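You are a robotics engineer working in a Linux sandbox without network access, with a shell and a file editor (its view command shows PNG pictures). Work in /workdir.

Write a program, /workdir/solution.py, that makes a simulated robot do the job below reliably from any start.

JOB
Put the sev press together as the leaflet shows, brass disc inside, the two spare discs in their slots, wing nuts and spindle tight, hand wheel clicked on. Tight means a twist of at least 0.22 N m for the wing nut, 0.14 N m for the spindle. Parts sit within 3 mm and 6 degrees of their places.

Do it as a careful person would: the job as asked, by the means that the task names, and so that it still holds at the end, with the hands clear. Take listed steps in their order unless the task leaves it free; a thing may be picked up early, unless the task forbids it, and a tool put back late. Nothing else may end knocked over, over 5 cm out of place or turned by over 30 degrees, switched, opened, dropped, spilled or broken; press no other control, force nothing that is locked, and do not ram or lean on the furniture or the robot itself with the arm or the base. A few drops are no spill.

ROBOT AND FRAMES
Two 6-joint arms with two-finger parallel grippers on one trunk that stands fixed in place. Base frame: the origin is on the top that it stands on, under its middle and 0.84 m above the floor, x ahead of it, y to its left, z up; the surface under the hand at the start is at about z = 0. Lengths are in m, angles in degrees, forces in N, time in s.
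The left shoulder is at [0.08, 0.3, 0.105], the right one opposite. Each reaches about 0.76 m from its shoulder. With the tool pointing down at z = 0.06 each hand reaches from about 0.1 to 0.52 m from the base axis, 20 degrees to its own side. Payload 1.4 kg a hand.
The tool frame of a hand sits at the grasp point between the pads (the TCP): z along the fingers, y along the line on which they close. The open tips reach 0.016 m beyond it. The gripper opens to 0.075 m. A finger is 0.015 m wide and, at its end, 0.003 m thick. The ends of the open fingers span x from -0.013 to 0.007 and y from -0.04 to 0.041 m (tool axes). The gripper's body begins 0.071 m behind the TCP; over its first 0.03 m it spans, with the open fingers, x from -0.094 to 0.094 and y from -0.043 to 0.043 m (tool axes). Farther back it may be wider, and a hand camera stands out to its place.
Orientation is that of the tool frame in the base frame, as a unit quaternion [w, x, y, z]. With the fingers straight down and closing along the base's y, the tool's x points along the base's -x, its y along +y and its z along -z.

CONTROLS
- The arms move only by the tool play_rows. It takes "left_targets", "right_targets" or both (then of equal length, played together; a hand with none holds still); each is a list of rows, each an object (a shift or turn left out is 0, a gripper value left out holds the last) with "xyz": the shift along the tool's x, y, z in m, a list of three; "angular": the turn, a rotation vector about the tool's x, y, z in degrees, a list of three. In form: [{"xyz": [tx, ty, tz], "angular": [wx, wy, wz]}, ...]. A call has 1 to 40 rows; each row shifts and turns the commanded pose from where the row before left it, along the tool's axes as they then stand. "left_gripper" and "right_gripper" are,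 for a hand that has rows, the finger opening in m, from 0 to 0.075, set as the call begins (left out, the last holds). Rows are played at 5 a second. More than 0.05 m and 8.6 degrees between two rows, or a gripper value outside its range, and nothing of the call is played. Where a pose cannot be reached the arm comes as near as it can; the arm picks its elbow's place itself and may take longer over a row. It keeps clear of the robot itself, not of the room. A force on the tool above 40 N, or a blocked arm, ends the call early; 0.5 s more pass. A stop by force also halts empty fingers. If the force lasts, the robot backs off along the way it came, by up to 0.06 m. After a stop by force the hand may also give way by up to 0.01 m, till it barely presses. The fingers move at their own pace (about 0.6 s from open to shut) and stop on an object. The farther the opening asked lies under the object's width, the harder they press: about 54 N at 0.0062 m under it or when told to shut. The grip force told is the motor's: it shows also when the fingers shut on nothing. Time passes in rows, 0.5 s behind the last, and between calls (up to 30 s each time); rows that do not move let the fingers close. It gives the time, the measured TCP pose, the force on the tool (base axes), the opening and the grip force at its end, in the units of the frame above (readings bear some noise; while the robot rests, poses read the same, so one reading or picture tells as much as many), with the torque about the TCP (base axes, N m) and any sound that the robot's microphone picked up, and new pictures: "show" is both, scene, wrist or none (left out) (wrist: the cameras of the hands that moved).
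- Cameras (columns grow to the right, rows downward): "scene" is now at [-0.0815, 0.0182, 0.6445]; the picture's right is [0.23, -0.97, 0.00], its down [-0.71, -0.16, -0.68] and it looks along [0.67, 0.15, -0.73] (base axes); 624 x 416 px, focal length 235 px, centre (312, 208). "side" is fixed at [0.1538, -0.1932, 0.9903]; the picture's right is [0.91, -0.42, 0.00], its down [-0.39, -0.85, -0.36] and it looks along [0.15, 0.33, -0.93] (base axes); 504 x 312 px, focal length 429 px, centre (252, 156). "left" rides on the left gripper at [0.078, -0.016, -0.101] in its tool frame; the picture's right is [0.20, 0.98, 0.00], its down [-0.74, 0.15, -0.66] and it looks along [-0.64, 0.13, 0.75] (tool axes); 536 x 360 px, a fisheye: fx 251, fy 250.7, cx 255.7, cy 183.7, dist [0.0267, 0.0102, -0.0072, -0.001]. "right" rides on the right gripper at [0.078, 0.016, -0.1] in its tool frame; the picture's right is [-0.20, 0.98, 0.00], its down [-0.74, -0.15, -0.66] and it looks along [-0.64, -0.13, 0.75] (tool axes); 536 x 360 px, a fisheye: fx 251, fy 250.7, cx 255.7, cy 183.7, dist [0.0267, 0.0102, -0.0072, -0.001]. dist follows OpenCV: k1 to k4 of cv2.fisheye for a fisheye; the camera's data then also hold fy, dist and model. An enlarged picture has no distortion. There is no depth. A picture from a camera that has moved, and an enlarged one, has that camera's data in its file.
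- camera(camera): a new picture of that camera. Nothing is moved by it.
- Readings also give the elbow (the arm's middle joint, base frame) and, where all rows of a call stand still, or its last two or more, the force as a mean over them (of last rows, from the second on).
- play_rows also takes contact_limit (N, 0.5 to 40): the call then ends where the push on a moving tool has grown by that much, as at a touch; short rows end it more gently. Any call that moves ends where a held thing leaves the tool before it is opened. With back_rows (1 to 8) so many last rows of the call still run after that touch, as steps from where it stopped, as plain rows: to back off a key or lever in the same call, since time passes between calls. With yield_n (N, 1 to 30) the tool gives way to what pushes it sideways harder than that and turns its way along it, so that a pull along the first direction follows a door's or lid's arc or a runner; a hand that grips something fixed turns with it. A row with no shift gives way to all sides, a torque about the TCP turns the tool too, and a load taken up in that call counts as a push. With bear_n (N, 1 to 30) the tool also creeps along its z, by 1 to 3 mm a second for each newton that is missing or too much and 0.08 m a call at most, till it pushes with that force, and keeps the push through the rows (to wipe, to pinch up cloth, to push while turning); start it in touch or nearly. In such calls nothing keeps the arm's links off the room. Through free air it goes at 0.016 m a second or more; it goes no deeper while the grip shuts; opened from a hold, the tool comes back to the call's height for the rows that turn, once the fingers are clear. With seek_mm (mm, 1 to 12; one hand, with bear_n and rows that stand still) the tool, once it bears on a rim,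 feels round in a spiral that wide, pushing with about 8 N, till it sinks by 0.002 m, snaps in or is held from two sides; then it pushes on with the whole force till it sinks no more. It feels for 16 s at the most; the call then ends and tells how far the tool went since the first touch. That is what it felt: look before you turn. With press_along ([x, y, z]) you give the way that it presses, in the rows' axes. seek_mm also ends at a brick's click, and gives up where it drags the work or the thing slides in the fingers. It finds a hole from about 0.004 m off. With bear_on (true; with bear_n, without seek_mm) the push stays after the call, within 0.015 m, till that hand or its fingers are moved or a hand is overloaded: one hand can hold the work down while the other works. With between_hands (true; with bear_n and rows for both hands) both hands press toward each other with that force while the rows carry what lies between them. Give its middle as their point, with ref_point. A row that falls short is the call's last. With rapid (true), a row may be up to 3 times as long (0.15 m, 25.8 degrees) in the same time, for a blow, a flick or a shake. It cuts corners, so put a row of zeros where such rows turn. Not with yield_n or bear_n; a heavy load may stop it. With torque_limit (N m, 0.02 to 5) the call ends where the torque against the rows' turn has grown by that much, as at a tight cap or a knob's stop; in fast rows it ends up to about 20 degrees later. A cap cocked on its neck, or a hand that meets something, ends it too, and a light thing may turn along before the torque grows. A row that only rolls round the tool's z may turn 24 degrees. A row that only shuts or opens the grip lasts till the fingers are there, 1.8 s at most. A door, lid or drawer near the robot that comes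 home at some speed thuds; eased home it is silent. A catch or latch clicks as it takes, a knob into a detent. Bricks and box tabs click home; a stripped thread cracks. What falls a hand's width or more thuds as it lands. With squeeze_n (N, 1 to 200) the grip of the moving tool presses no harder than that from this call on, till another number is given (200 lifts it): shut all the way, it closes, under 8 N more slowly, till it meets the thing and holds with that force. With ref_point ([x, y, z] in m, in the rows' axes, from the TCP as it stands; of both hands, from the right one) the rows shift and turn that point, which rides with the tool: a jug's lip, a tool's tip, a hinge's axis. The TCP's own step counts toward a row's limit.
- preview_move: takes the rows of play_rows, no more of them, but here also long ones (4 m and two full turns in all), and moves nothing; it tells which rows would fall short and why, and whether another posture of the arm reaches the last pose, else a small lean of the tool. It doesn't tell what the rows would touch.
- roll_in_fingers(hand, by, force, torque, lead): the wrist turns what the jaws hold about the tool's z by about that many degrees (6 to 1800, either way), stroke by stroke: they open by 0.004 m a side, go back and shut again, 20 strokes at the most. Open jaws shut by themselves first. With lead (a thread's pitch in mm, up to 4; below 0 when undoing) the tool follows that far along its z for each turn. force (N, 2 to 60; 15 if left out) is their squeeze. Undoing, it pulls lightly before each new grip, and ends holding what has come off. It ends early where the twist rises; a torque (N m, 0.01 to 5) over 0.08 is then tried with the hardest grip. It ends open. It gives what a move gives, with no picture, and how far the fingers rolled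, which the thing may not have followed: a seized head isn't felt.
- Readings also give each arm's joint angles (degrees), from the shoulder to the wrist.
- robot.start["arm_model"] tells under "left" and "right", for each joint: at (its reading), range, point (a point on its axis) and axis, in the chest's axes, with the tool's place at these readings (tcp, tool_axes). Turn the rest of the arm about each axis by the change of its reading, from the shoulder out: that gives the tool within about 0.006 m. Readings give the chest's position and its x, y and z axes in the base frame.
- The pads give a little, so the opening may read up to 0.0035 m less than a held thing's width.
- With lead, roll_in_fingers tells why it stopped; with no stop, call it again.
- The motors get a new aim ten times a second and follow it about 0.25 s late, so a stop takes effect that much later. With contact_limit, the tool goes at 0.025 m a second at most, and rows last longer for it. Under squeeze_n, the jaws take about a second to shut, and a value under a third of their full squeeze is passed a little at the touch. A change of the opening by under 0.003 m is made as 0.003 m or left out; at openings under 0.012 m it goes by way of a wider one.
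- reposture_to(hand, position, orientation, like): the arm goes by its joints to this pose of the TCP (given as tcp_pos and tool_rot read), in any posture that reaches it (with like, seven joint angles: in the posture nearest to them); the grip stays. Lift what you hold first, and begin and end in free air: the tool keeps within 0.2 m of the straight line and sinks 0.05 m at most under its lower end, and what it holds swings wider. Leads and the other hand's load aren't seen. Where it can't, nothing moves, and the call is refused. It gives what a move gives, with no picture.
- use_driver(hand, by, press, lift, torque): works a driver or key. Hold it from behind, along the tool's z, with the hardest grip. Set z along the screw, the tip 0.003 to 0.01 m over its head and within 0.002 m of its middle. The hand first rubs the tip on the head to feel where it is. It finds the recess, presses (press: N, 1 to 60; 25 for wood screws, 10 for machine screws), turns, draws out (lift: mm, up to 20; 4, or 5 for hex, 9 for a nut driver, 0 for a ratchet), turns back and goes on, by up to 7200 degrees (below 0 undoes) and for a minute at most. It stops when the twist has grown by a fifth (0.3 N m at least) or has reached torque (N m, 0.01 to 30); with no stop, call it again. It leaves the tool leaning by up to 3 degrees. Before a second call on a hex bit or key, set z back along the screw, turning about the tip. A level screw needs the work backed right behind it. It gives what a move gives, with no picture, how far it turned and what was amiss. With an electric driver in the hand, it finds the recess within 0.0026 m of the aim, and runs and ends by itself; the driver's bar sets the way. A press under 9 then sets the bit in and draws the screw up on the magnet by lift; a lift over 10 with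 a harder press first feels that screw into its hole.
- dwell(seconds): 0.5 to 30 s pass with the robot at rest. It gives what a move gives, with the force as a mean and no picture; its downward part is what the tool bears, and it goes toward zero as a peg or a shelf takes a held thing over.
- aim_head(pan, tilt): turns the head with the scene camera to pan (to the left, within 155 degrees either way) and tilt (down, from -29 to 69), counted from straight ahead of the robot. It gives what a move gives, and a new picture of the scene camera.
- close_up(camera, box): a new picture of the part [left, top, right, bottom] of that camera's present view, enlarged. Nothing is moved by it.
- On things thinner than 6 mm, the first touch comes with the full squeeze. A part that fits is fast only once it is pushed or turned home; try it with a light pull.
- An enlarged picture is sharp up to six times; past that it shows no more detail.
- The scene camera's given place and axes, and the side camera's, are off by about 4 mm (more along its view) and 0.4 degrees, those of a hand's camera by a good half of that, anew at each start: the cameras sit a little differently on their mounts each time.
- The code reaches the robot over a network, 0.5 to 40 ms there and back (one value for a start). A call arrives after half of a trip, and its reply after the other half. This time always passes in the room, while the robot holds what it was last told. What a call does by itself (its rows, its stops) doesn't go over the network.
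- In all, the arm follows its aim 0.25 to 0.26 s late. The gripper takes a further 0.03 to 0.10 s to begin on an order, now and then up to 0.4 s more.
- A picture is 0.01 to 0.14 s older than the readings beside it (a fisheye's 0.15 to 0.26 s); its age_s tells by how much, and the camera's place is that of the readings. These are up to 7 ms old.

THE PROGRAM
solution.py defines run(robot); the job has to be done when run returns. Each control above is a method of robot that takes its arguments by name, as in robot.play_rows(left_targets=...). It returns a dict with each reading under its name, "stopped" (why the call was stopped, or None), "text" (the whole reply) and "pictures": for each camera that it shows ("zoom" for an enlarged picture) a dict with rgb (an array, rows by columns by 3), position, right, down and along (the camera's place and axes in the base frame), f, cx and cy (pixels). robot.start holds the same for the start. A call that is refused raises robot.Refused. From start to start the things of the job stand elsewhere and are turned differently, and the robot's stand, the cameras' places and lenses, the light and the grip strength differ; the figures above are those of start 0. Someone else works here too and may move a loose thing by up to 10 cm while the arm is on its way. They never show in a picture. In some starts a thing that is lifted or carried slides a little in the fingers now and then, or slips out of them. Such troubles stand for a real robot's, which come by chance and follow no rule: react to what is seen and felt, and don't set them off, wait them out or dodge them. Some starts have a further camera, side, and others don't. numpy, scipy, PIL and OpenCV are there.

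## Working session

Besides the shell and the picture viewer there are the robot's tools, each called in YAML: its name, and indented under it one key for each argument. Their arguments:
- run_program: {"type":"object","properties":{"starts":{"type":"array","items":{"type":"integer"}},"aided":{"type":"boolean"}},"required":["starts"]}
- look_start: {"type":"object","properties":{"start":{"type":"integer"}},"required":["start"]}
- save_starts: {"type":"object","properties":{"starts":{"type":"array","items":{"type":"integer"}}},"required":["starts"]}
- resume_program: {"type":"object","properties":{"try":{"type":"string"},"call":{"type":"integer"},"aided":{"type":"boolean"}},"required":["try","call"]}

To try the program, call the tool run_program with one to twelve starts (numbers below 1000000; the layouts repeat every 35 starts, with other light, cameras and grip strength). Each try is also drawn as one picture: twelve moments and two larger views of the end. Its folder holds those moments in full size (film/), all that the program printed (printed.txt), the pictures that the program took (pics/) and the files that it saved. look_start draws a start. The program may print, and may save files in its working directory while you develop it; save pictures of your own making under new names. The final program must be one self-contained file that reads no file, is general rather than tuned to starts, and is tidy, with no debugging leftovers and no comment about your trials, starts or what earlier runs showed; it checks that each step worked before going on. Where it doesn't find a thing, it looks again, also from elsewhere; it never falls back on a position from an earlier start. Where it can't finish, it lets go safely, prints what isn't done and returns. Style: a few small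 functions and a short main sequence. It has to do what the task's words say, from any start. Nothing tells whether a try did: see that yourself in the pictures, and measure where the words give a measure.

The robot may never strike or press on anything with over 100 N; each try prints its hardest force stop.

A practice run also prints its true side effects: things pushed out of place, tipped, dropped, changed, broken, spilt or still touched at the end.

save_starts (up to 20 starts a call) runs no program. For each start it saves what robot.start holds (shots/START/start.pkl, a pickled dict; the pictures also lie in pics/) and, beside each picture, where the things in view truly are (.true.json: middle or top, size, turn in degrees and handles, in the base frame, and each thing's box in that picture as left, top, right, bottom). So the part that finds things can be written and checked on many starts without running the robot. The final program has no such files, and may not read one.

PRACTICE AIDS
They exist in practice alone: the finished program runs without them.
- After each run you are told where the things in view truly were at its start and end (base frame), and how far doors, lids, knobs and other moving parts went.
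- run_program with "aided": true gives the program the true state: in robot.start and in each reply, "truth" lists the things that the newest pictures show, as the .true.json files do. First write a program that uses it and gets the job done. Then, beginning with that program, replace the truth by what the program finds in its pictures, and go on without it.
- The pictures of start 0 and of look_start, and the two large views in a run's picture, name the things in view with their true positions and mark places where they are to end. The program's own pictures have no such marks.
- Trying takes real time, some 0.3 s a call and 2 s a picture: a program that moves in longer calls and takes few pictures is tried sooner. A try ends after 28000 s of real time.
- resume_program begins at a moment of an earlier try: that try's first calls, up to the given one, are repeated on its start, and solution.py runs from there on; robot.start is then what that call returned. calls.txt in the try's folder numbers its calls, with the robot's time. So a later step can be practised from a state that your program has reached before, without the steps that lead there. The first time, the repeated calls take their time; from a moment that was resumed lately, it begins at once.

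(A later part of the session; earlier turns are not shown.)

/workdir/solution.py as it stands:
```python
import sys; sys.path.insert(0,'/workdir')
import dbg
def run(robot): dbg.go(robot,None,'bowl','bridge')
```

```bash
cd /workdir && cat hand.py
```

```text
from core import *

# ----------------------------------------------------------------- the kit

DOWN = np.diag([-1.0, 1, -1, 1])
CAMERA_BODY = [Solid(circle(19, 88, -18, 8), -131, -93), Solid(rect(-15, 88, -20, 6), -142, -112)]
MOTOR_ROOM = np.array([(0, 84, -45), (0, 50, -45), (0, 50, -45)])
MAT_TOP = 8
MAT = [Solid(rect(-166, 155, -111, 338), 0, MAT_TOP)]
FLOUR_BOWL = [Solid(rect(-200, 400, -500, -150), 0, 90)]
RAILS = [Solid(rect(37 - half, 37 + half, y + side - 4, y + side + 4), 0, 17)
         for y, half in ((235, 29), (305, 23)) for side in (-14, 14)]
LEAFLET = [Solid(rect(185 + height / 4, 600, -60, 400), 0, height + 40) for height in range(0, 200, 40)]

# Each part's shape and its holder on the mat, where it is looked for first.
HOLDERS = {
    'bowl': ('bowl', -120, 295, 8), 'star disc': ('disc', 42, 135, 8), 'ribbon disc': ('disc', 42, 175, 8),
    'first spacer': ('spacer', -35, 245, 8), 'second spacer': ('spacer', -35, 300, 8),
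    'cradle': ('cradle', 115, 235, 16), 'brass disc': ('brass disc', 37, 305, 16), 'ring': ('ring', 37, 235, 16),
    'barrel': ('barrel', -120, 195, 8), 'piston': ('piston', -127, 118, 8), 'bridge': ('bridge', 115, 5, 16),
    'first nut': ('nut', -127, -25, 8), 'second nut': ('nut', -127, -75, 8),
    'spindle': ('spindle', -35, 185, 9), 'wheel': ('wheel', -127, 42, 8)}
STANDING, MOVED = (0.5, 0.5, 0.1, 0.1, 0.1, 0.3), (2, 2, 0.1, 0.1, 0.1, 3)
PRESENT, SURE = 0.33, 0.5
REACHES = (5, 4, 3, 2.5, 2, 1.5, 1.5)


def floor_at(name, pose):
    """The height at which a thing stands at this place: in its holder, on the mat or beside it."""
    floor = MAT_TOP if (MAT[0].planes @ (*pose[:2, 3], 1, 1) < 0).all() else 0
    if name == 'base':
        return floor - MAT_TOP
    return HOLDERS[name][3] if norm(pose[:2, 3] - HOLDERS[name][1:3]) < 12 else floor


def tool_pose(point, yaw, lean, tilt=0):
    """The tool at a point, turned by yaw, with its fingers swung forward by lean and to the left by tilt."""
    return frame(point, (0, 0, yaw)) @ frame(turn=(tilt, 0, 0)) @ frame(turn=(0, -lean, 0)) @ DOWN


def cloud(shape):
    """Points all over the surface of a shape."""
    points = []
    for solid in shape:
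        ticks = [np.linspace(a, b, 2 + int((b - a) / 5)) for a, b in zip(solid.corners.min(0), solid.corners.max(0))]
        grid = np.stack(np.meshgrid(*ticks), -1).reshape(-1, 3)
        depth = (grid @ solid.planes[:, :3].T + solid.planes[:, 3]).max(1)
        points += [grid[(depth < 0.5) & (depth > -5)], solid.corners]
    return np.concatenate(points)


class Obstacles:
    """A map of heights over the mat, with a margin round everything, against which poses of the hand are checked."""

    def __init__(self, scene, width, margin, without=()):
        self.kinematics, self.offsets, self.to_mat = scene.kinematics, scene.offsets, inv(scene.pose('mat'))
        carried = [name for name in scene.shape if scene.parent[name] == 'tool' and name != 'fingers']
        self.points = np.concatenate([cloud(gripper_shape(width) + gripper_shape(max(width - 15, 0)) + CAMERA_BODY)]
                                     + [apply(scene.local[name], cloud(scene.shape[name])) for name in carried])
        self.heights = np.zeros((700, 700), np.float32)
        self.draw(apply(self.to_mat @ scene.pose(name), solid.corners) for name in scene.shape
                  if name not in ('fingers', 'mat', *carried, *without) for solid in scene.shape[name])
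        disc = cv2.getStructuringElement(cv2.MORPH_ELLIPSE, (margin // 2 * 2 + 1,) * 2)
        self.heights = cv2.dilate(self.heights, disc) + margin * (self.heights > 0).astype(np.float32)
        self.draw(solid.corners for solid in MAT + FLOUR_BOWL + RAILS + LEAFLET)
        self.draw([apply(self.to_mat, at_height(rect(-500, 1500, scene.wall - margin / 2, 1500), 900))])

    def draw(self, things):
        for corners in things:
            layer = np.zeros_like(self.heights)
            outline = cv2.convexHull(np.rint(corners[:, 1::-1] / 2 + 300).astype(np.int32))
            cv2.fillConvexPoly(layer, outline, float(corners[:, 2].max()))
            self.heights = np.maximum(self.heights, layer)

    def clear(self, points):
        points = apply(self.to_mat, points)
        cells = np.rint(points[:, :2] / 2 + 300).astype(int).clip(0, 699)
        return (points[:, 2] > self.heights[cells[:, 0], cells[:, 1]]).all()

    def clear_for(self, pose):
        return self.clear(apply(pose, self.points))

    def reached(self, poses):
        """Whether the arm reaches all the poses, with its joints clear."""
        angles = None
        for pose in poses:
            angles = self.kinematics.inverse(pose, angles)
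            if angles is None:
                return False
            low, high = self.kinematics.range.T + self.offsets
            motors = self.kinematics.motors(angles)
            if ((angles < low).any() or (angles > high).any() or not self.clear(motors + MOTOR_ROOM)
                    or norm(apply(pose, CAMERA_BODY[0].centre) - self.kinematics.points[1]) < 80):
                return False
        return True


def detour(pose, chance):
    """A random pose above and behind a pose, partly turned toward an easy posture of the arm."""
    point = pose[:3, 3] + (chance.uniform(-80, 10), chance.uniform(-40, 20), 0)
    point[2] = chance.uniform(point[2], max(point[2], 270))
    easy = tool_pose(point, np.degrees(np.arctan2(point[1] - 300, point[0] - 60)), 35)
    return frame(point - pose[:3, 3]) @ pose @ frame(turn=turn_of(inv(pose) @ easy) * min(1, chance.uniform(0, 1.3)))


def chained(stops, step):
    return [pose for a, b in zip(stops, stops[1:]) if apart(a, b) > 0.01 for pose in between(a, b, step)]


def apart(a, b):
    return norm((a - b)[:3, 3]) + 2 * norm(turn_of(inv(a) @ b))


def route(scene, width, goal):
    """A short, free way from the tool's pose to the goal, as a list of stops. Only its ends may be tight."""
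    start, chance = scene.pose('tool'), np.random.default_rng(0)
    ways = [[start, raised(start, a), raised(goal, b), goal] for a in (0, 40, 80, 120) for b in (0, 40, 80, 120)]
    ways += [[start, detour(start, chance), detour(goal, chance), goal] for _ in range(300)]
    ways.sort(key=lambda stops: sum(map(apart, stops, stops[1:])))
    for margin, end_margin in ((20, 5), (12, 3), (6, 0)):
        wide, tight = Obstacles(scene, width, margin), Obstacles(scene, width, end_margin)
        for stops in ways:
            poses = chained(stops, 12)
            ends = [min(apart(pose, start), apart(pose, goal)) for pose in poses]
            if (all((wide if end > 70 else tight).clear_for(pose) for pose, end in zip(poses, ends) if end > 15)
                    and wide.reached([pose for pose, end in zip(poses, ends) if end > 15])):
                return stops[1:]
    raise Trouble('no free way')


class Hand:
    """The left arm with its camera. Poses are true poses in the room, as the scene knows them."""

    def __init__(self, robot):
        self.robot, self.held, self.grip, self.lost, self.heard = robot, None, None, set(), ''
        self.scene = Scene(Kinematics(robot.start), ['mat', 'base', *HOLDERS])
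        self.note(robot.start)
        mount = inv(self.reading) @ Picture(robot.start['pictures']['left']).pose
        self.scene.put('camera', 'tool', mount, (1.3, 1.3, 2.5, 0.25, 0.25, 0.25))

    def note(self, reply):
        """Takes in new readings; what was learnt about the old posture fades with the way moved."""
        scene = self.scene
        self.reply, self.reading, self.width = reply, read_pose(reply), reply['left_grip_width'] * 1000
        self.aim, self.heard = self.reading, self.heard + str(reply.get('heard', ''))
        angles = scene.kinematics.inverse(self.reading, scene.angles)
        kept, slot = np.exp(-np.abs(angles - scene.angles).max() / 20), scene.slots['tool']
        scene.angles, scene.shape['fingers'] = angles, gripper_shape(self.width)
        scene.local['tool'] = frame(scene.local['tool'][:3, 3] * kept, turn_of(scene.local['tool']) * kept)
        scene.cov[slot] *= kept
        scene.cov[:, slot] *= kept
        scene.doubt('tool', np.array([0.5, 0.5, 0.5, 0.3, 0.3, 0.3]) * np.sqrt(1 - kept ** 2))

    @property
    def pose(self):
        return self.scene.pose('tool')

    def as_read(self, pose):
        """What the readings will tell when the tool truly is at this pose."""
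        scene = self.scene
        angles = scene.kinematics.inverse(pose @ inv(scene.local['tool']), scene.angles)
        if angles is None:
            raise Trouble('out of reach')
        return scene.kinematics.forward(angles - scene.offsets)[0]

    def play(self, poses, width=None, rest=0, touching=False, wait=0, **options):
        """One row to each pose, between rows of waiting and of rest. Returns why it stopped early, or None.

        The arm is soft: in touch, its aim stays beyond where it has got to.
        """
        read = [self.aim] + [self.as_read(pose) for pose in poses]
        read[1:] = [pose for a, b in zip(read, read[1:]) for pose in between(a, b, 48, 8.5)]
        steps = [inv(a) @ b for a, b in zip(read, read[1:])]
        rows = [{'xyz': list(step[:3, 3] / 1000), 'angular': list(turn_of(step))} for step in steps]
        rows = [{}] * wait + rows + [{}] * rest
        if width is not None:
            options['left_gripper'] = float(np.clip(width, 0, 75)) / 1000
        for first in range(0, len(rows), 40):
            self.note(self.robot.play_rows(left_targets=rows[first:first + 40], **options))
            self.check_hold()
            if self.reply['stopped'] or 'out of reach' in self.reply['text']:
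                return self.reply['stopped'] or 'out of reach'
        if touching:
            self.aim = read[-1]

    def check_hold(self):
        if self.held and (self.width < 0.5 * self.grip.width or 'left the tool' in str(self.reply['stopped'])):
            self.lose(self.held)
            raise Slip('it has slipped from the fingers')

    def lose(self, name):
        """A lost part counts as standing below where it was last, till it is found."""
        last = inv(self.scene.pose('mat')) @ self.scene.pose(name)
        self.scene.put(name, 'mat', frame((*last[:2, 3], floor_at(name, last)), (0, 0, yaw_of(last))), MOVED)
        self.held = None
        self.lost.add(name)

    def move(self, *stops, step=30, **options):
        return self.play(chained([self.pose @ inv(self.reading) @ self.aim, *stops], step), **options)

    def approach(self, goal, points, within=0.6, slack=1.0, tries=7):
        """Comes down on the goal in shrinking steps, steering the points (tool axes) to their places there."""
        middle = np.mean(points, 0)
        for _ in range(tries):
            miss = apply(goal, points) - apply(self.pose, points)
            step, turn = miss.mean(0), turn_of(inv(self.pose) @ goal)
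            if norm(miss[:, :2], axis=1).max() < within and -slack < step[2] < 1 and norm(turn) < 1.2:
                return True
            step *= (0.9, 0.9, 0.6 * (step[2] < 0 or step[2] > 1))
            steer = 0.9 if norm(turn) > 0.6 or len(points) > 1 else 0
            self.move(frame(step) @ self.pose @ frame(middle, steer * turn) @ frame(-middle))
        return False

    def travel(self, goal, width=None):
        stopped = self.move(*route(self.scene, max(self.width, width or 0), goal), width=width, rest=1)
        if stopped:
            raise Trouble(stopped)

    def pictures(self, *spots):
        """The hand camera's picture, and an enlarged one round each (point, radius)."""
        taken = [Picture(self.robot.camera(camera='left')['pictures']['left'])]
        for point, radius in spots:
            seen = apply(inv(self.scene.pose('camera')), point)
            half = np.clip(radius * taken[0].focal / norm(seen), 40, 150)
            centre = taken[0].project(seen).clip(half, taken[0].size - half)
            box = np.r_[centre - half, centre + half].astype(int).tolist()
            taken.append(Picture(self.robot.close_up(camera='left', box=box)['pictures']['zoom']))
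        return taken

    def look(self, *spots, reaches=REACHES):
        """Takes pictures and brings the scene up to date. Returns how well each body fits."""
        scene, self.seen = self.scene, self.pictures(*spots)
        names = [name for name in scene.shape if name != 'fingers']
        if self.held:
            scene.hunt(self.seen[0], self.held, self.grip.axes)
        moves = scene.chain('camera')[1][3:]
        unsure = np.sqrt(np.linalg.eigvalsh(moves @ scene.cov @ moves.T).max())
        if unsure > 0.8:
            scene.aim_camera(self.seen[0], names, min(3 * unsure, 8))
            reaches = (8, 6, *reaches)
        self.fits = scene.update(self.seen, names, reaches)
        return self.fits

    def choose(self, name, poses, sigma):
        """Of several guesses at a body's pose on its parent, keeps the one that fits the last pictures best."""
        def fits(scene, pose):
            scene.put(name, scene.parent[name], pose, sigma)
            return scene.update(self.seen, [name], REACHES)

        best = max(poses, key=lambda pose: fits(deepcopy(self.scene), pose).get(name, 0))
        self.fits.update(fits(self.scene, best))


def find_kit(hand):
    """Finds the mat and the base with the head camera, turning the head if they don't show."""
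    scene, data = hand.scene, hand.robot.start['pictures']['scene']
    for pan in (15, 35, -5, None):
        picture = Picture(data)
        score, pose = search(picture, picture.pose, SHAPES['base'][:1] + SHAPES['mat'], frame((360, 120, 0)), 200,
                             np.arange(-21, 22, 3), 4)[0]
        if score > 0.45:
            break
        if pan is None:
            raise Trouble('the press base is not in sight')
        data = hand.robot.aim_head(pan=pan, tilt=50)['pictures']['scene']
    scene.put('mat', None, pose, (10, 10, 0.5, 0.1, 0.1, 1.5))
    scene.put('base', 'mat', np.eye(4), STANDING)
    scene.shape.update(mat=SHAPES['mat'], base=SHAPES['base'])
    scene.wall = apply(pose, SHAPES['mat'][0].corners)[:, 1].max()
    for name, (kind, *place) in HOLDERS.items():
        scene.put(name, 'mat', frame(place), STANDING)
        scene.shape[name] = SHAPES[kind]


def gauge_camera(hand):
    """Learns how the camera sits on the hand from the outline of the open fingers."""
    scene = hand.scene
    shapes, scene.shape = scene.shape, {'fingers': finger_outline(hand.width)}
    scene.update(hand.pictures((apply(hand.pose, (0, 0, 5)), 60)), ['fingers'], (10, 8, 6, 4, 3, 2, 1.5, 1.5))
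    scene.shape = shapes


def find_wall(hand):
    """The side wall runs along x beyond the mat. Where its foot doesn't show, it counts as touching the mat."""
    scene, picture = hand.scene, hand.seen[0]
    view, corners = inv(scene.pose('camera')), apply(scene.pose('mat'), SHAPES['mat'][0].corners)
    along, across = np.arange(-60, 200, 2) + corners[:, 0].min(), np.arange(6, 90) + corners[:, 1].max()
    lines = apply(view, np.stack([*np.meshgrid(along, across), np.zeros((len(across), len(along)))], -1))
    scores = picture.agreement(lines, picture.normals(lines[30], np.tile(view[:3, 0], (len(along), 1))))
    scene.wall = across[scores.argmax()] - 2 if scores.max() > 0.4 else across[0]


VIEWS = [((-100, 140, 180), -20, 10), ((-70, 240, 165), 0, 3), ((-90, 10, 150), -65, 8)]


def view_from(hand, view, width=None):
    hand.travel(hand.scene.pose('mat') @ tool_pose(*view), width)
    return hand.look()


def survey(hand):
    """Looks over the kit from several sides, which also gauges the arm."""
    hand.look()
    view_from(hand, VIEWS[1])
    find_wall(hand)
    view_from(hand, VIEWS[0])
    view_from(hand, VIEWS[2])
```

```bash
cd /workdir && cat skills.py
```

```text
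from hand import *

# --------------------------------------------------------- finding and taking


class Grip:
    """How a part is taken: a point of the part goes to a spot of the pads, as seen at the part's seat.

    The part looks the same again after a turn by period.
    """

    def __init__(self, point, yaw, lean, width, spot=(0, 8), tilt=0, squeeze=30, period=10):
        self.point, self.width, self.squeeze, self.period = np.array(point, float), width, squeeze, period
        self.spot = np.array([spot[0], 0, spot[1]], float)
        self.axes = frame(point, (0, 0, yaw))
        self.tool = tool_pose(point, yaw, lean, tilt) @ frame(-self.spot)


GRIPS = {
    'bowl': Grip((-30, 8, 19), -105, 0, 4, spot=(-3, 8), tilt=15),
    'disc': Grip((0, 0, 40), 0, 0, 3, period=180),
    'spacer': Grip((0, 0, 43), -30, 38, 19.7, spot=(0, 9)),
    'cradle': Grip((-19.8, -19.8, 11.2), -45, 31, 3.4, spot=(2.3, 11.3), squeeze=45, period=180),
    'brass disc': Grip((0, 0, 1.5), -90, 37, 51, spot=(2, 11), squeeze=20),
    'ring': Grip((0, 23.5, 2), 0, 10, 4, spot=(1, 11), squeeze=15, period=90),
    'barrel': Grip((0, 0, 58), -40, 18, 51),
    'piston': Grip((0, 0, 47), -40, 26, 14, spot=(0, 10)),
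    'bridge': Grip((0, 0, 14), -62, 27, 25.8, spot=(2, 13), period=180),
    'nut': Grip((0, 0, 7), 0, 28, 14.4, spot=(2, 13), period=180),
    'spindle': Grip((0, 0, 39), -10, 30, 26.7, spot=(0, 9), period=30),
    'wheel': Grip((0, 0, 16), -35, 30, 45, spot=(0, 9), period=45),
}


def grip_of(name):
    return GRIPS[HOLDERS[name][0]]


def spot_on(scene, name):
    """The middle and the radius of an enlarged picture of a body."""
    corners = np.concatenate([solid.corners for solid in scene.shape[name]])
    centre = (corners.min(0) + corners.max(0)) / 2
    return apply(scene.pose(name), centre), norm(corners - centre, axis=1).max() + 12


def guesses(hand, name, picture, yaws):
    """The likeliest places, round its last one, where a missed thing may stand."""
    scene, was = hand.scene, hand.scene.local[name]
    camera = inv(scene.pose('mat')) @ scene.pose('camera')
    taken = [scene.local[other][:2, 3] for other in HOLDERS
             if other != name and scene.parent[other] == 'mat' and hand.fits.get(other, 0) > PRESENT]
    found = []
    for floor in {floor_at(name, frame(place)) for place in ((0, 0, 0), (999, 0, 0), HOLDERS.get(name, (0,) * 4)[1:])}:
        found += [(score, pose) for score, pose in search(picture, camera, scene.shape[name], raised(was, floor - was[2, 3]), 110, yaws)
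                  if abs(floor_at(name, pose) - floor) < 1 and all(norm(pose[:2, 3] - place) > 15 for place in taken)]
    return [pose for _, pose in sorted(found, key=lambda item: -item[0])[:4]]


def fit_at(hand, name, pose, sigma):
    hand.scene.put(name, 'mat', pose, sigma)
    return hand.look(spot_on(hand.scene, name)).get(name, 0)


def find_again(hand, name):
    """Looks for a missed thing in enlarged pictures: in its old place, shifted, and also turned. Whether it is found."""
    scene, picture, was = hand.scene, hand.seen[0], hand.scene.local[name]
    if name not in hand.lost and fit_at(hand, name, was, STANDING) > PRESENT:
        return True
    period = grip_of(name).period if name in HOLDERS else 60
    for yaws in ((0,), np.arange(-period / 2, period / 2, max(3, 300 / spot_on(scene, name)[1]))):
        tried = [(fit_at(hand, name, pose, MOVED), scene.local[name]) for pose in guesses(hand, name, picture, yaws)]
        fit, pose = max(tried, key=lambda item: item[0], default=(0, was))
        scene.put(name, 'mat', pose if fit > SURE else was, STANDING)
        if fit > SURE:
            hand.lost.discard(name)
            return True
    return False


def locate(hand, name):
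    """Makes sure from above where the base and the loose parts stand; for this part, also from other sides."""
    scene = hand.scene
    scene.doubt('base', (0.3, 0.3, 0, 0, 0, 0.2))
    for view in VIEWS:
        fits = view_from(hand, view, 20)
        unsure = [thing for thing in ('base', *HOLDERS) if scene.parent[thing] == 'mat'
                  and (fits.get(thing, thing != name) < PRESENT or thing in hand.lost)]
        missed = [thing for thing in unsure if not find_again(hand, thing)]
        if name not in missed and 'base' not in missed:
            return
    raise Trouble('not in sight: ' + ', '.join(missed))


def best_turn(scene, name, opening):
    """Of the turns that leave a part looking the same, the one with the most room for the hand."""
    grip, part = grip_of(name), scene.pose(name)
    turns = sorted(range(0, 360, grip.period), key=lambda turn: abs(yaw_of(part @ spin(turn) @ grip.axes)))
    for margin in (14, 9, 5, 2, 0):
        obstacles = Obstacles(scene, opening, margin, without=[name])
        for turn in turns:
            poses = [raised(part @ spin(turn) @ grip.tool, height) for height in (0, 20, 45)]
            if all(map(obstacles.clear_for, poses)) and obstacles.reached(poses):
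                return turn
    raise Trouble(f'no room to take the {name}')


def see(hand, name):
    if hand.look(spot_on(hand.scene, name)).get(name, 0) < PRESENT:
        raise Trouble(f'the {name} is not where it was thought to be')


def pick(hand, name):
    scene, grip = hand.scene, grip_of(name)
    opening = min(grip.width + 16, 75)
    scene.put(name, scene.parent[name], scene.local[name] @ spin(best_turn(scene, name, opening)), STANDING)
    hand.travel(raised(scene.pose(name) @ grip.tool, 45), opening)
    see(hand, name)
    hand.move(raised(scene.pose(name) @ grip.tool, 12), step=12, rest=1)
    see(hand, name)
    hand.approach(scene.pose(name) @ grip.tool, [grip.spot], 0.7, 0.7)
    hand.play([], width=0, rest=4, squeeze_n=grip.squeeze)
    if not 0.5 * grip.width < hand.width < grip.width + 2.5:
        hand.play([], width=opening, rest=2)
        raise Trouble(f'the fingers have missed the {name}')
    held = inv(hand.pose) @ scene.pose(name)
    held[1, 3] -= apply(held, grip.point)[1]
    hand.held, hand.grip, hand.taken_at = name, grip, scene.pose(name)
    scene.put(name, 'tool', held, (0.4, 0.3, 0.4, 0.7, 1.5, 1), grip.axes)
    hand.look(spot_on(scene, name))
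    hand.move(raised(hand.pose, 45), step=12)


def release(hand):
    """Stops pressing and opens the fingers a little."""
    hand.move(hand.pose, touching=True)
    hand.held = None
    hand.play([], width=hand.grip.width + 8, rest=2, touching=True)


def put_back(hand):
    scene, name = hand.scene, hand.held
    goal = hand.taken_at @ inv(scene.local[name])
    hand.travel(raised(goal, 45))
    hand.look(spot_on(scene, name))
    for height in (28, 14, 1):
        hand.approach(raised(hand.taken_at @ inv(scene.local[name]), height), [scene.local[name][:3, 3]])
    hand.move(raised(hand.pose, -3), touching=True)
    release(hand)
    scene.put(name, 'mat', inv(scene.pose('mat')) @ hand.taken_at, MOVED)


# ------------------------------------------------------------------- placing

class Seat:
    """Where a part ends on the base. Heights of its foot: clear of all, where it starts in, where it is let go."""

    def __init__(self, x, y, z, clear, entry, release, yaw=0, tilt=0, keys=((0, 0, 0),)):
        self.pose, self.clear, self.entry, self.release = frame((x, y, z), (0, 0, yaw)), clear, entry, release
        self.tilt, self.keys = frame(turn=(tilt, 0, 0)), np.array(keys, float)

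    def at(self, height):
        return raised(self.pose, height - self.pose[2, 3]) @ self.tilt


HOLES = ((0, POST_Y, 0), (0, -POST_Y, 0))
# In the order of the leaflet.
SEATS = {
    'bowl': Seat(0, 0, 22, 45, 24, 22),
    'star disc': Seat(-49, 32, 22, 48, 35, 22, yaw=-90, tilt=2),
    'ribbon disc': Seat(-49, -32, 22, 48, 35, 22, yaw=-90, tilt=2),
    'first spacer': Seat(0, -POST_Y, 22, 186, 155, 44),
    'second spacer': Seat(0, POST_Y, 22, 186, 155, 44),
    'cradle': Seat(0, 0, 72, 186, 155, 73, keys=HOLES),
    'brass disc': Seat(0, 0, 77.6, 115, 99, 94.5, tilt=18),
    'ring': Seat(0, 0, 80.6, 115, 99, 92, tilt=15),
    'barrel': Seat(0, 0, 83.7, 105, 90.5, 83.7),
    'piston': Seat(0, 0, 80.6, 167, 153, 99),
    'bridge': Seat(0, 0, 155, 188, 176.5, 155, keys=HOLES),
    'first nut': Seat(0, POST_Y, 163.3, 190, 176, 169, yaw=10),
    'second nut': Seat(0, -POST_Y, 163.3, 190, 176, 169, yaw=-10),
    'spindle': Seat(0, 0, 143.5, 185, 173, 153.5),
    'wheel': Seat(0, 0, 191.3, 218, 204, 193),
}


def on_base(scene, name):
    return inv(scene.pose('base')) @ scene.pose(name)


def holding_at(scene, name, height):
    """The tool's pose that puts the held part in line with its seat, its foot at this height."""
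    return scene.pose('base') @ SEATS[name].at(height) @ inv(scene.local[name])


def line_up(hand, name, height, within=0.5, aside=(0, 0)):
    scene = hand.scene
    hand.approach(frame((*aside, 0)) @ holding_at(scene, name, height), apply(scene.local[name], SEATS[name].keys), within)


def look_at_seat(hand, name):
    scene, seat = hand.scene, SEATS[name]
    return hand.look(spot_on(scene, name), (apply(scene.pose('base') @ seat.at(seat.entry), seat.keys[0]), 30))


def bring(hand, name):
    """Carries the held part over its seat."""
    scene, seat = hand.scene, SEATS[name]
    hand.travel(holding_at(scene, name, seat.clear))
    scene.doubt(name, (0.5, 0.2, 0.5, 0.3, 1, 0.5), hand.grip.axes)
    look_at_seat(hand, name)
    line_up(hand, name, seat.clear - 4, 1.3)


def press_in(hand, name, direction):
    """Presses the lined-up part down; if it catches on the rim, slides it to and fro there. Whether it went in."""
    scene, seat, start = hand.scene, SEATS[name], hand.pose
    side = apply(spin(direction), (5, 0, 0))
    sweep = [frame(k * side) @ raised(start, -6) for k in (0, -1, 1, 0)]
    for stops in ([], sweep):
        hand.move(*stops, raised(start, -12), step=2, touching=True, rest=1)
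        if on_base(scene, name)[2, 3] < max(seat.entry - 4, (seat.entry + seat.release) / 2):
            return True
    return False


def insert(hand, name):
    """Lines the held part up over the rim of its seat and lowers it in; if it catches, lifts it and tries again."""
    scene, seat = hand.scene, SEATS[name]
    for count in range(10):
        hand.move(holding_at(scene, name, seat.entry + 8), step=6)
        look_at_seat(hand, name)
        line_up(hand, name, seat.entry + 2, aside=apply(spin(137 * count), (0.5 * np.sqrt(count), 0, 0))[:2])
        if press_in(hand, name, yaw_of(scene.pose(name) @ hand.grip.axes) + 60 * count):
            hand.move(holding_at(scene, name, seat.release - 3), step=8, touching=True, rest=1)
            return
        scene.doubt(name, (0.2, 0.1, 0.2, 0.3, 0.7, 0.3), hand.grip.axes)
    hand.move(holding_at(scene, name, seat.clear), step=8)
    raise Trouble(f'the {name} does not go in')


def dip(hand, name):
    """A flat part as wide as the cup goes in with its far edge first, up to the cup's wall."""
    scene, seat = hand.scene, SEATS[name]
    hand.move(holding_at(scene, name, seat.entry + 4), step=6)
    look_at_seat(hand, name)
    line_up(hand, name, seat.release, aside=(0, 1))
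    hand.move(frame((0, -3, 0)) @ hand.pose, touching=True, rest=1)


def seated(hand, name):
    """Looks whether the part sits in its seat."""
    scene, seat = hand.scene, SEATS[name]
    scene.put(name, 'base', seat.pose, (1, 1, 0.5, 1.5, 1.5, 2))
    fit = hand.look(spot_on(scene, name)).get(name, 0)
    off = inv(seat.pose) @ on_base(scene, name)
    return fit > PRESENT and norm(off[:2, 3]) < 2.8 and abs(off[2, 3]) < 2.5 and norm(turn_of(off)[:2]) < 5.5


def check_seat(hand, name):
    """Lifts the empty hand and looks at the part in its seat, in doubt also from other sides."""
    hand.move(raised(hand.pose, 25), step=8, rest=1)
    for view in (None, *VIEWS):
        if view:
            view_from(hand, view)
        if seated(hand, name):
            return
    hand.lose(name)
    raise Trouble(f'the {name} does not sit right')


def click_on(hand, name):
    """Presses the held part straight down, harder and harder, till it clicks."""
    scene, start, hand.heard = hand.scene, hand.pose, ''
    angles, point = scene.angles + scene.offsets, scene.pose(name)[:3, 3]
    hand.play([], width=0, rest=2, squeeze_n=55, touching=True)
    for force in range(8, 41, 4):
        if 'snap' not in hand.heard:
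            hand.move(scene.kinematics.pressing(angles, point, force) @ scene.local['tool'], step=4, rest=1, touching=True)
    hand.move(start, step=8, rest=1, touching=True)
    if 'snap' not in hand.heard:
        hand.move(holding_at(scene, name, SEATS[name].clear), step=8)
        raise Trouble(f'the {name} does not click on')


# ------------------------------------------------------------------ screwing

# Pitch, the turn after which a grip fits again, the opening that clears the part, and the torque to reach.
THREADS = {'nut': (1, 90, 46, 0.4), 'spindle': (1.5, 30, 40, 0.3)}
THREADED = (0.15, 0.15, 0.6, 0.3, 0.3, 5)


def tool_yaw(hand):
    return yaw_of(hand.pose @ spin(90)) - 90


def round_axis(scene, name, yaw, sink=0):
    """The tool's pose, at any yaw in the room, in the grip of a screw that stands in its thread."""
    grip = grip_of(name)
    return frame(scene.pose(name)[:3, 3] - (0, 0, sink), (0, 0, yaw - yaw_of(grip.axes))) @ grip.tool


def swing(hand, name, start, end, sink=0, **options):
    yaws = np.linspace(start, end, 1 + int(np.ceil(abs(end - start) / 8)))[1:]
    return hand.play([round_axis(hand.scene, name, yaw, sink) for yaw in yaws], **options)


def twist(hand, name, end, sink):
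    """Grips the screw and turns it to the end of the stroke, in small steps where it resists. Whether it is tight."""
    torque = THREADS[HOLDERS[name][0]][3]
    stopped = swing(hand, name, tool_yaw(hand), end, sink, width=0, squeeze_n=45, wait=1, rest=1, touching=True,
                    torque_limit=0.6 * torque)
    felt = [hand.reply['left_wrist_torque'][2]]
    if stopped or felt[0] > 0.5 * torque:
        for yaw in np.arange(tool_yaw(hand), end - 8, -4):
            swing(hand, name, yaw, yaw - 4, sink, rest=2, touching=True)
            felt.append(hand.reply['left_wrist_torque'][2])
            if min(felt[-2:]) > torque:
                return True
    return False


def in_thread(scene, name, height, yaw):
    pose = frame((*SEATS[name].pose[:2, 3], height), (0, 0, yaw - yaw_of(scene.pose('base'))))
    scene.put(name, 'base', pose, THREADED)


def follow_screw(hand, name):
    """Looks how far the screw has got; it may have lagged behind the fingers, or stand at another height."""
    expected = hand.scene.local[name]
    hand.look(spot_on(hand.scene, name))
    if HOLDERS[name][0] == 'nut':
        hand.choose(name, [expected @ spin(lag) for lag in range(0, 40, 8)], THREADED)
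    if hand.fits.get(name, 0) < PRESENT + 0.1:
        hand.choose(name, [raised(expected, rise) @ spin(lag) for rise in range(-8, 9, 2) for lag in (0, 12, 24)], THREADED)
    if hand.fits.get(name, 0) < PRESENT - 0.1:
        raise Trouble(f'the {name} is not in its thread')


def screw_down(hand, name):
    """Turns the screw down in strokes about the direction from the shoulder, where the wrist has most room."""
    scene, seat = hand.scene, SEATS[name]
    pitch, period, opening, _ = THREADS[HOLDERS[name][0]]
    x, y, _ = scene.pose(name)[:3, 3] - scene.kinematics.points[0]
    middle, hand.held = np.degrees(np.arctan2(y, x)), None
    in_thread(scene, name, on_base(scene, name)[2, 3], yaw_of(scene.pose(name)))
    for _ in range(60):
        start, height = tool_yaw(hand), on_base(scene, name)[2, 3]
        tight = twist(hand, name, middle - 47, 2.5 if height > seat.release - 1 else 0.5)
        turn = tool_yaw(hand) - start
        in_thread(scene, name, height + pitch * turn / 360, yaw_of(scene.pose(name)) + turn)
        swing(hand, name, tool_yaw(hand), middle + 44, width=opening, wait=1, rest=1)
        follow_screw(hand, name)
        if tight and on_base(scene, name)[2, 3] < seat.pose[2, 3] + 2:
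            hand.move(raised(hand.pose, 25), step=8)
            return
        yaw = middle + 57 - (middle + 57 - yaw_of(scene.pose(name) @ hand.grip.axes)) % period
        if abs(yaw - tool_yaw(hand)) > 5:
            swing(hand, name, tool_yaw(hand), yaw)
        hand.approach(round_axis(scene, name, tool_yaw(hand)), [hand.grip.spot], 1.5, 1.5, 3)
    raise Trouble(f'the {name} does not get tight')


# ------------------------------------------------------------------- the job

def mount(hand, name):
    kind = HOLDERS[name][0]
    locate(hand, name)
    pick(hand, name)
    bring(hand, name)
    if kind in THREADS:
        insert(hand, name)
        screw_down(hand, name)
        return
    with suppress(Slip):
        (dip if kind in ('brass disc', 'ring') else insert)(hand, name)
        if kind == 'wheel':
            click_on(hand, name)
        release(hand)
    check_seat(hand, name)


def back_off(hand):
    """Sets down what the hand holds where it was taken, and lifts the hand."""
    with suppress(Trouble, hand.robot.Refused):
        if hand.held:
            put_back(hand)
    with suppress(Trouble, hand.robot.Refused):
        if not Obstacles(hand.scene, hand.width, 14).clear_for(hand.pose):
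            hand.move(raised(hand.pose, 40), step=10)


def persist(hand, name, tries=4):
    for left in reversed(range(tries)):
        try:
            return mount(hand, name)
        except (Trouble, hand.robot.Refused) as trouble:
            print(f'{name}: {trouble}')
            back_off(hand)
            if not left or hand.held:
                raise


def run(robot):
    hand, left = Hand(robot), list(SEATS)
    try:
        find_kit(hand)
        gauge_camera(hand)
        survey(hand)
        while left:
            persist(hand, left[0])
            left.pop(0)
        view_from(hand, VIEWS[0])
    except (Trouble, robot.Refused) as trouble:
        print(f'Stopped: {trouble}.')
    print('Not done: ' + ', '.join(left) if left else 'The press is put together.')
```

```bash
cd /workdir && cat dbg.py && cat t35.py t36.py t26.py && ls && ls runs | tail -30
```

```text
# development helpers: overlays, truth comparison, saving state
import pickle, time, sys, os
import hand as H
import skills as K
from skills import *
from mont import mont
np.set_printoptions(precision=2,suppress=True,linewidth=200)
N=[0]; T0=time.time(); CUR=[None]
def overlay(scene,pic,names=None):
    im=pic.data['rgb'][...,::-1].copy(); im=cv2.convertScaleAbs(im,alpha=max(1,95/im.mean()))
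    view=inv(scene.pose('camera'))
    for n,(P,_) in scene.visible_edges(pic,names or list(k for k in scene.shape if k!='fingers'),5).items():
        for u,v in (pic.project(apply(view@scene.pose(n),P))-.5).round().astype(int): im[v,u]=(255,0,255)
    return im
def rel(scene,name,to='base'):
    E=inv(scene.pose(to))@scene.pose(name); return np.r_[E[:3,3],turn_of(E)]
def vec(E): return np.r_[E[:3,3],turn_of(E)]
def state(hand):
    return pickle.dumps({k:v for k,v in vars(hand).items() if k not in('robot','seen','reply')})
def log(*a): print(*a,file=open('trace.txt','a'))
def fmt(v,n=1): return '['+' '.join(f'{x:.{n}f}' for x in v)+']'
_look=Hand.look; _play=Hand.play
def look(self,*a,**k):
    before=state(self); p0=self.pose; f=_look(self,*a,**k); N[0]+=1; os.makedirs('ov',exist_ok=True); S=self.scene; n=CUR[0]
    pickle.dump(dict(before=before,pics=[p.data for p in self.seen],kw=k),open(f'ov/{N[0]:03d}.pkl','wb'))
    who=sys._getframe(1).f_code.co_name; who=sys._getframe(2).f_code.co_name if who in('see','look_at_seat','fit_at','seated') else who
    print(f"look {N[0]} {who} t={self.reply['time']:.0f} d={vec(inv(p0)@self.pose)}",' '.join(f'{n[:3]+n[-2:]}:{v*100:.0f}' for n,v in sorted(f.items())),file=open('looks.txt','a'))
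    if n: log(f"   look {N[0]} {who} {n} fit {f.get(n,0):.2f} base {f.get('base',0):.2f} at {fmt(rel(S,n))}", f"inhand {fmt(np.r_[apply(S.local[n],K.grip_of(n).point)-K.grip_of(n).spot,turn_of(S.local[n]@K.grip_of(n).tool)])}" if S.parent[n]=='tool' else '')
    return f
def play(self,poses,width=None,rest=0,**k):
    st='RAISED'
    try: st=_play(self,poses,width,rest,**k)
    finally:
        S=self.scene; r=self.reply; n=self.held or 'tool'
        who=sys._getframe(1).f_code.co_name; who=sys._getframe(2).f_code.co_name if who in('move','swing') else who
        log(f"#{self.robot.n} t{r['time']:.0f} {who} n{len(poses)} {n} {fmt(rel(S,n))} miss {fmt((self.pose-poses[-1])[:3,3]) if len(poses) else ''} w{self.width:.1f}/{r['left_grip_force']:.0f} F{fmt(r['left_wrist_force'])} Tz{r['left_wrist_torque'][2]}",(st or '')[:60],r['stopped'] if st=='RAISED' else '',r.get('heard',''))
    if st and 'torque grew' not in st: print('STOP',self.robot.n,st[:90])
    return st
class Proxy:
    def __init__(s,r,n=0): s.r=r; s.n=n; s.truth=None; s.start=r.start; s.Refused=r.Refused
    def __getattr__(s,k):
        def f(**a):
            s.n+=1; r=getattr(s.r,k)(**a)
            if r.get('truth') and k=='camera': s.truth=r['truth']
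            return r
        return f
def checkpoint(h,name):
    CUR[0]=name; pickle.dump((h.robot.n,N[0],state(h)),open(f'ck_{name}.pkl','wb')); log('=====',name,h.robot.n,f'real {time.time()-T0:.0f}')
def restore(robot,path):
    n,N[0],st=pickle.load(open(path,'rb')); h=Hand.__new__(Hand); h.lost=set(); vars(h).update(pickle.loads(st)); h.robot=Proxy(robot,n); h.reply=robot.start
    for k in HOLDERS: h.scene.shape[k]=SHAPES[HOLDERS[k][0]]
    return h
_persist=K.persist
def persist(h,name):
    checkpoint(h,name); _persist(h,name); line=f"{name} #{h.robot.n} t{h.reply['time']:.0f} {fmt(rel(h.scene,name))} {h.fits.get(name,0):.2f}"; log('DONE',line)
    if h.robot.truth: log('TRUTH',[(t['name'],t['centre'],t['foot_top_z'],t['tilt']) for t in h.robot.truth if t.get('tilt')])
def install():
    Hand.look=look; Hand.play=play; K.persist=persist
def go(robot,FROM=None,FIRST='bowl',LAST='wheel'):
    install()
    if not FROM and LAST=='wheel': return K.run(Proxy(robot))
    if FROM: h=restore(robot,f'/workdir/runs/{FROM}/ck_{FIRST}.pkl')
    else: h=Hand(Proxy(robot)); find_kit(h); gauge_camera(h); survey(h)
    L=list(SEATS)
    try:
        for n in L[L.index(FIRST):L.index(LAST)+1]: persist(h,n)
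    except Trouble as t: return print('FAILED',n,t)
    checkpoint(h,L[min(L.index(LAST)+1,14)])
from t26 import *
import skills
for side in (1,-1):
 for yaw0,lean in ((0,0),(0,10),(0,20)):
  GRIPS['ring']=g=Grip((0,23.5*side,2),yaw0,lean,4,spot=(1,12))
  out=[]
  for i in (0,2,3,8,9,10,11,12,13,15,18,19,29,33):
    S=sc('ring',i); w=20; row=''
    for t in (-90,90):
        T=S.pose('ring')@spin(t)@g.tool; P=[raised(T,h) for h in (0,20,45)]
        m=max([m for m in (14,9,5,2,0) for O in [Obstacles(S,w,m,['ring'])] if all(map(O.clear_for,P)) and O.reached(P)],default=-1); row+=f'{m},'
    seat=Seat(0,0,80.6,115,99,90,tilt=12*side)
    P=[S.pose('base')@seat.at(h)@g.tool for h in (96,105,118)]
    m=max([m for m in (14,9,5,2,0) for O in [Obstacles(S,12,m,['ring','cradle','brass disc'])] if all(map(O.clear_for,P)) and O.reached(P)],default=-1)
    out.append(row+f'>{m}')
  print(side,yaw0,lean,*out,flush=True)
import dbg,pickle,sys
from dbg import *
def load(run,name):
    n,_,st=pickle.load(open(f'runs/{run}/ck_{name}.pkl','rb')); h=Hand.__new__(Hand); vars(h).update(pickle.loads(st)); return h
def why(O,poses):
    out=''
    for T in poses:
        if not O.clear_for(T): out+='c'; continue
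        q=O.kinematics.inverse(T)
        if q is None: out+='i'; continue
        lo,hi=O.kinematics.range.T+O.offsets
        if ((q<lo)|(q>hi)).any(): out+=str(np.flatnonzero((q<lo)|(q>hi))[0]+1); continue
        m=O.kinematics.motors(q)+MOTOR_ROOM
        bad=[k for k in range(3) if not O.clear(m[k:k+1])]
        out+='EVW'[bad[0]] if bad else '.'
    return out
if __name__=='__main__':
  for run in ('028_start10','028_start16','028_start15'):
    h=load(run,'brass disc'); S=h.scene; name='brass disc'; g=grip_of(name); print(run,'wall',S.wall,S.offsets)
    for m in (9,2,0):
        O=Obstacles(S,67,m,[name])
        print(m,*[f"{yaw_of(S.pose(name)@spin(t)@g.axes):.0f}:"+why(O,[raised(S.pose(name)@spin(t)@g.tool,z) for z in (0,20,45)]) for t in range(0,220,10)])
from plan import *
import time
WALL=[445,560,536,454,462,446,551,515,438,441,559,481,568,553,557,577,551,499,488,443,550,494,563,558,549,494,463,444,557,544,564,572,561,442,554]
def sc(name,i):
    S=scene_for(name,LAYS[i]); S.wall=min(WALL[i],LAYS[i][1,3]+385); S.put('camera','tool',np.eye(4),(1,)*6); return S
if __name__=='__main__':
  import sys
  for name in sys.argv[1:] or SEATS:
    out=[]
    for i in (0,2,3,8,9,10,11,12,13,15,18,19,29,33):
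        S=sc(name,i); g=grip_of(name); w=min(g.width+16,75)
        try:
            t=best_turn(S,name,w); T=S.pose(name)@spin(t)@g.tool
            m=max([m for m in (14,9,5,2,0) if Obstacles(S,w,m,[name]).clear_for(T)]); out.append(f'{yaw_of(spin(t)@g.axes):.0f}/{m}')
        except Trouble: out.append('NO')
    print(name,*out,flush=True)
__pycache__
ba.py
col.py
core.py
dbg.py
dev.py
fing.py
fit.py
geo.py
hand.py
kin.py
mont.py
off.py
old
pics
plan.py
runs
shots
showlog.py
skills.py
solution.py
start0
t1.py
t10.py
t11.py
t12.py
t13.py
t14.py
t15.py
t16.py
t17.py
t18.py
t19.py
t2.py
t20.py
t21.py
t22.py
t23.py
t24.py
t25.py
t26.py
t27.py
t28.py
t29.py
t3.py
t30.py
t31.py
t32.py
t33.py
t34.py
t35.py
t36.py
t37.py
t4.py
t5.py
t6.py
t7.py
t8.py
t9.py
tmp
vis.py
021_start12
022_start12
023_start12
024_start14
024_start3
024_start5
024_start9
025_start9
026_start9
027_start9
028_start10
028_start11
028_start13
028_start15
028_start16
028_start6
028_start7
028_start8
029_start17
029_start18
029_start19
029_start20
029_start21
029_start22
029_start23
029_start24
029_start25
029_start26
029_start27
029_start7
```

```bash
cd /workdir && cat > build.py <<'EOF'
import re,sys
core=open('core.py').read()
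rest=[re.sub(r'^from \w+ import \*\n','',open(f).read(),flags=re.M).strip('\n') for f in ('hand.py','skills.py')]
text=core.rstrip('\n')+'\n\n\n'+'\n\n\n'.join(rest)+'\n'
open(sys.argv[1] if len(sys.argv)>1 else 'solution.py','w').write(text)
print(len(text.splitlines()),'lines')
EOF
for r in 029_start26 029_start27; do echo == $r; grep -n -A14 '===== ring' runs/$r/trace.txt | cut -c1-220; cat runs/$r/printed.txt; done
```

```text
== 029_start26
258:===== ring 309 real 438
259-#310 t273 travel n13 tool [-99.2 141.4 180.7 30.2 167.0 -3.6] miss [0.8 1.7 0.8] w19.8/0 F[-1.1 0.5 -0.8] Tz-0.02   
260-   look 60 view_from ring fit 0.80 base 0.61 at [37.2 235.0 15.9 0.0 -0.1 -0.0] 
261-#312 t277 travel n14 tool [10.9 233.3 72.4 -122.4 122.2 10.7] miss [-2.3 -0.8 -1.4] w19.8/0 F[0.6 -0.7 0.4] Tz-0.01   
262-   look 61 pick ring fit 0.92 base 0.00 at [37.4 235.0 15.9 -0.1 -0.1 90.0] 
263-#315 t278 pick n3 tool [15.8 233.4 42.2 -122.1 122.2 10.1] miss [2.1 -0.4 1.4] w19.8/0 F[0.1 1.2 0.6] Tz-0.02   
264-   look 62 pick ring fit 0.92 base 0.00 at [37.4 234.9 15.9 -0.1 -0.1 89.9] 
265-#318 t279 approach n1 tool [13.6 233.1 34.1 -122.0 122.3 9.9] miss [-0.3 -1.0 -0.0] w19.8/0 F[0.2 0.1 1.2] Tz-0.04   
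266-#319 t280 approach n1 tool [14.5 234.6 31.4 -122.3 122.0 9.9] miss [0.7 0.7 0.4] w19.8/0 F[-0.5 -1.3 1.0] Tz0.01   
267-#320 t280 approach n1 tool [13.8 234.7 29.7 -122.3 122.0 9.9] miss [-0.1 0.6 -0.1] w19.8/0 F[1.3 -1.3 0.2] Tz0.03   
268-#321 t281 approach n1 tool [12.6 234.2 28.7 -122.2 122.1 10.1] miss [-1.2 -0.0 -0.5] w19.8/0 F[0.4 -0.2 0.7] Tz0.01   
269-#322 t282 approach n1 tool [12.5 233.9 28.2 -122.1 122.3 10.1] miss [-1.2 -0.3 -0.5] w19.8/0 F[0.6 0.2 -0.7] Tz0.03   
270-#323 t282 approach n1 tool [14.5 234.1 28.4 -122.2 122.1 10.1] miss [0.8 0.1 0.2] w19.8/0 F[-1.6 -0.1 -0.3] Tz0.03   
271-#324 t285 pick n0 tool [14.8 235.0 27.8 -122.3 121.7 10.1] miss  w4.3/18 F[-1.0 -0.2 -0.4] Tz-0.02   
272-   look 63 pick ring fit 0.91 base 0.00 at [37.5 236.4 15.8 -0.9 0.0 92.7] inhand [-0.4 0.8 -1.2 -0.2 -0.0 -2.6]
cradle: the fingers have missed the cradle
cradle: the fingers have missed the cradle
STOP 328 out of reach
ring: out of reach
STOP 369 out of reach
ring: out of reach
STOP 404 out of reach
ring: out of reach
STOP 439 out of reach
ring: out of reach
FAILED ring out of reach
== 029_start27
250:===== ring 299 real 465
251-#300 t273 travel n14 tool [-98.8 141.8 179.7 29.6 167.3 -2.9] miss [1.4 2.1 -0.3] w19.7/0 F[-1.4 0.1 0.4] Tz0.04   
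252-   look 55 view_from ring fit 0.66 base 0.58 at [37.1 234.9 16.0 0.0 -0.1 -0.0] 
253-#302 t277 travel n14 tool [12.6 232.4 73.9 -122.0 122.5 10.1] miss [-0.8 -1.4 -0.0] w19.7/0 F[-2.4 -0.8 -0.7] Tz0.0   
254-   look 56 pick ring fit 0.92 base 0.00 at [37.1 234.6 15.9 -0.1 -0.1 90.0] 
255-#305 t279 pick n3 tool [14.0 235.1 43.9 -121.7 121.8 10.6] miss [0.5 1.4 3.0] w19.7/0 F[0.0 0.4 0.4] Tz-0.02   
256-   look 57 pick ring fit 0.92 base 0.00 at [37.1 234.6 15.9 -0.1 -0.1 90.0] 
257-#308 t280 approach n1 tool [14.5 234.7 34.7 -122.3 121.8 10.6] miss [0.9 0.9 -0.2] w19.7/0 F[2.7 0.8 0.0] Tz-0.04   
258-#309 t280 approach n1 tool [13.2 233.1 31.4 -122.2 121.9 10.6] miss [-0.5 -0.6 0.2] w19.7/0 F[0.8 0.5 0.2] Tz0.04   
259-#310 t281 approach n1 tool [13.8 233.2 30.1 -122.3 121.8 10.6] miss [0.2 -0.4 0.2] w19.7/0 F[-0.1 0.7 0.6] Tz-0.06   
260-#311 t282 approach n1 tool [14.0 233.2 27.9 -122.3 121.8 10.6] miss [0.4 -0.4 -1.5] w19.7/0 F[-0.2 -0.4 0.2] Tz0.04   
261-#312 t284 pick n0 tool [14.1 233.2 27.1 -122.4 121.5 10.2] miss  w4.6/18 F[0.3 0.4 1.8] Tz0.02   
262-   look 58 pick ring fit 0.92 base 0.00 at [37.1 235.9 15.8 -0.7 0.1 91.4] inhand [-1.3 0.8 -1.6 -0.1 0.2 -1.1]
263-#315 t286 pick n4 ring [34.1 234.5 58.5 0.0 0.6 91.5] miss [-2.7 -1.2 -2.0] w4.6/18 F[-0.4 -0.1 -1.3] Tz-0.02   
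264-#316 t290 travel n18 ring [-2.9 -0.2 118.3 14.7 -1.2 -0.7] miss [-2.9 -0.1 3.1] w4.6/19 F[-3.1 1.4 -2.2] Tz-0.01 out of reach  
STOP 316 out of reach
ring: out of reach
STOP 349 out of reach
ring: out of reach
STOP 388 out of reach
ring: out of reach
STOP 425 out of reach
ring: out of reach
FAILED ring out of reach
```

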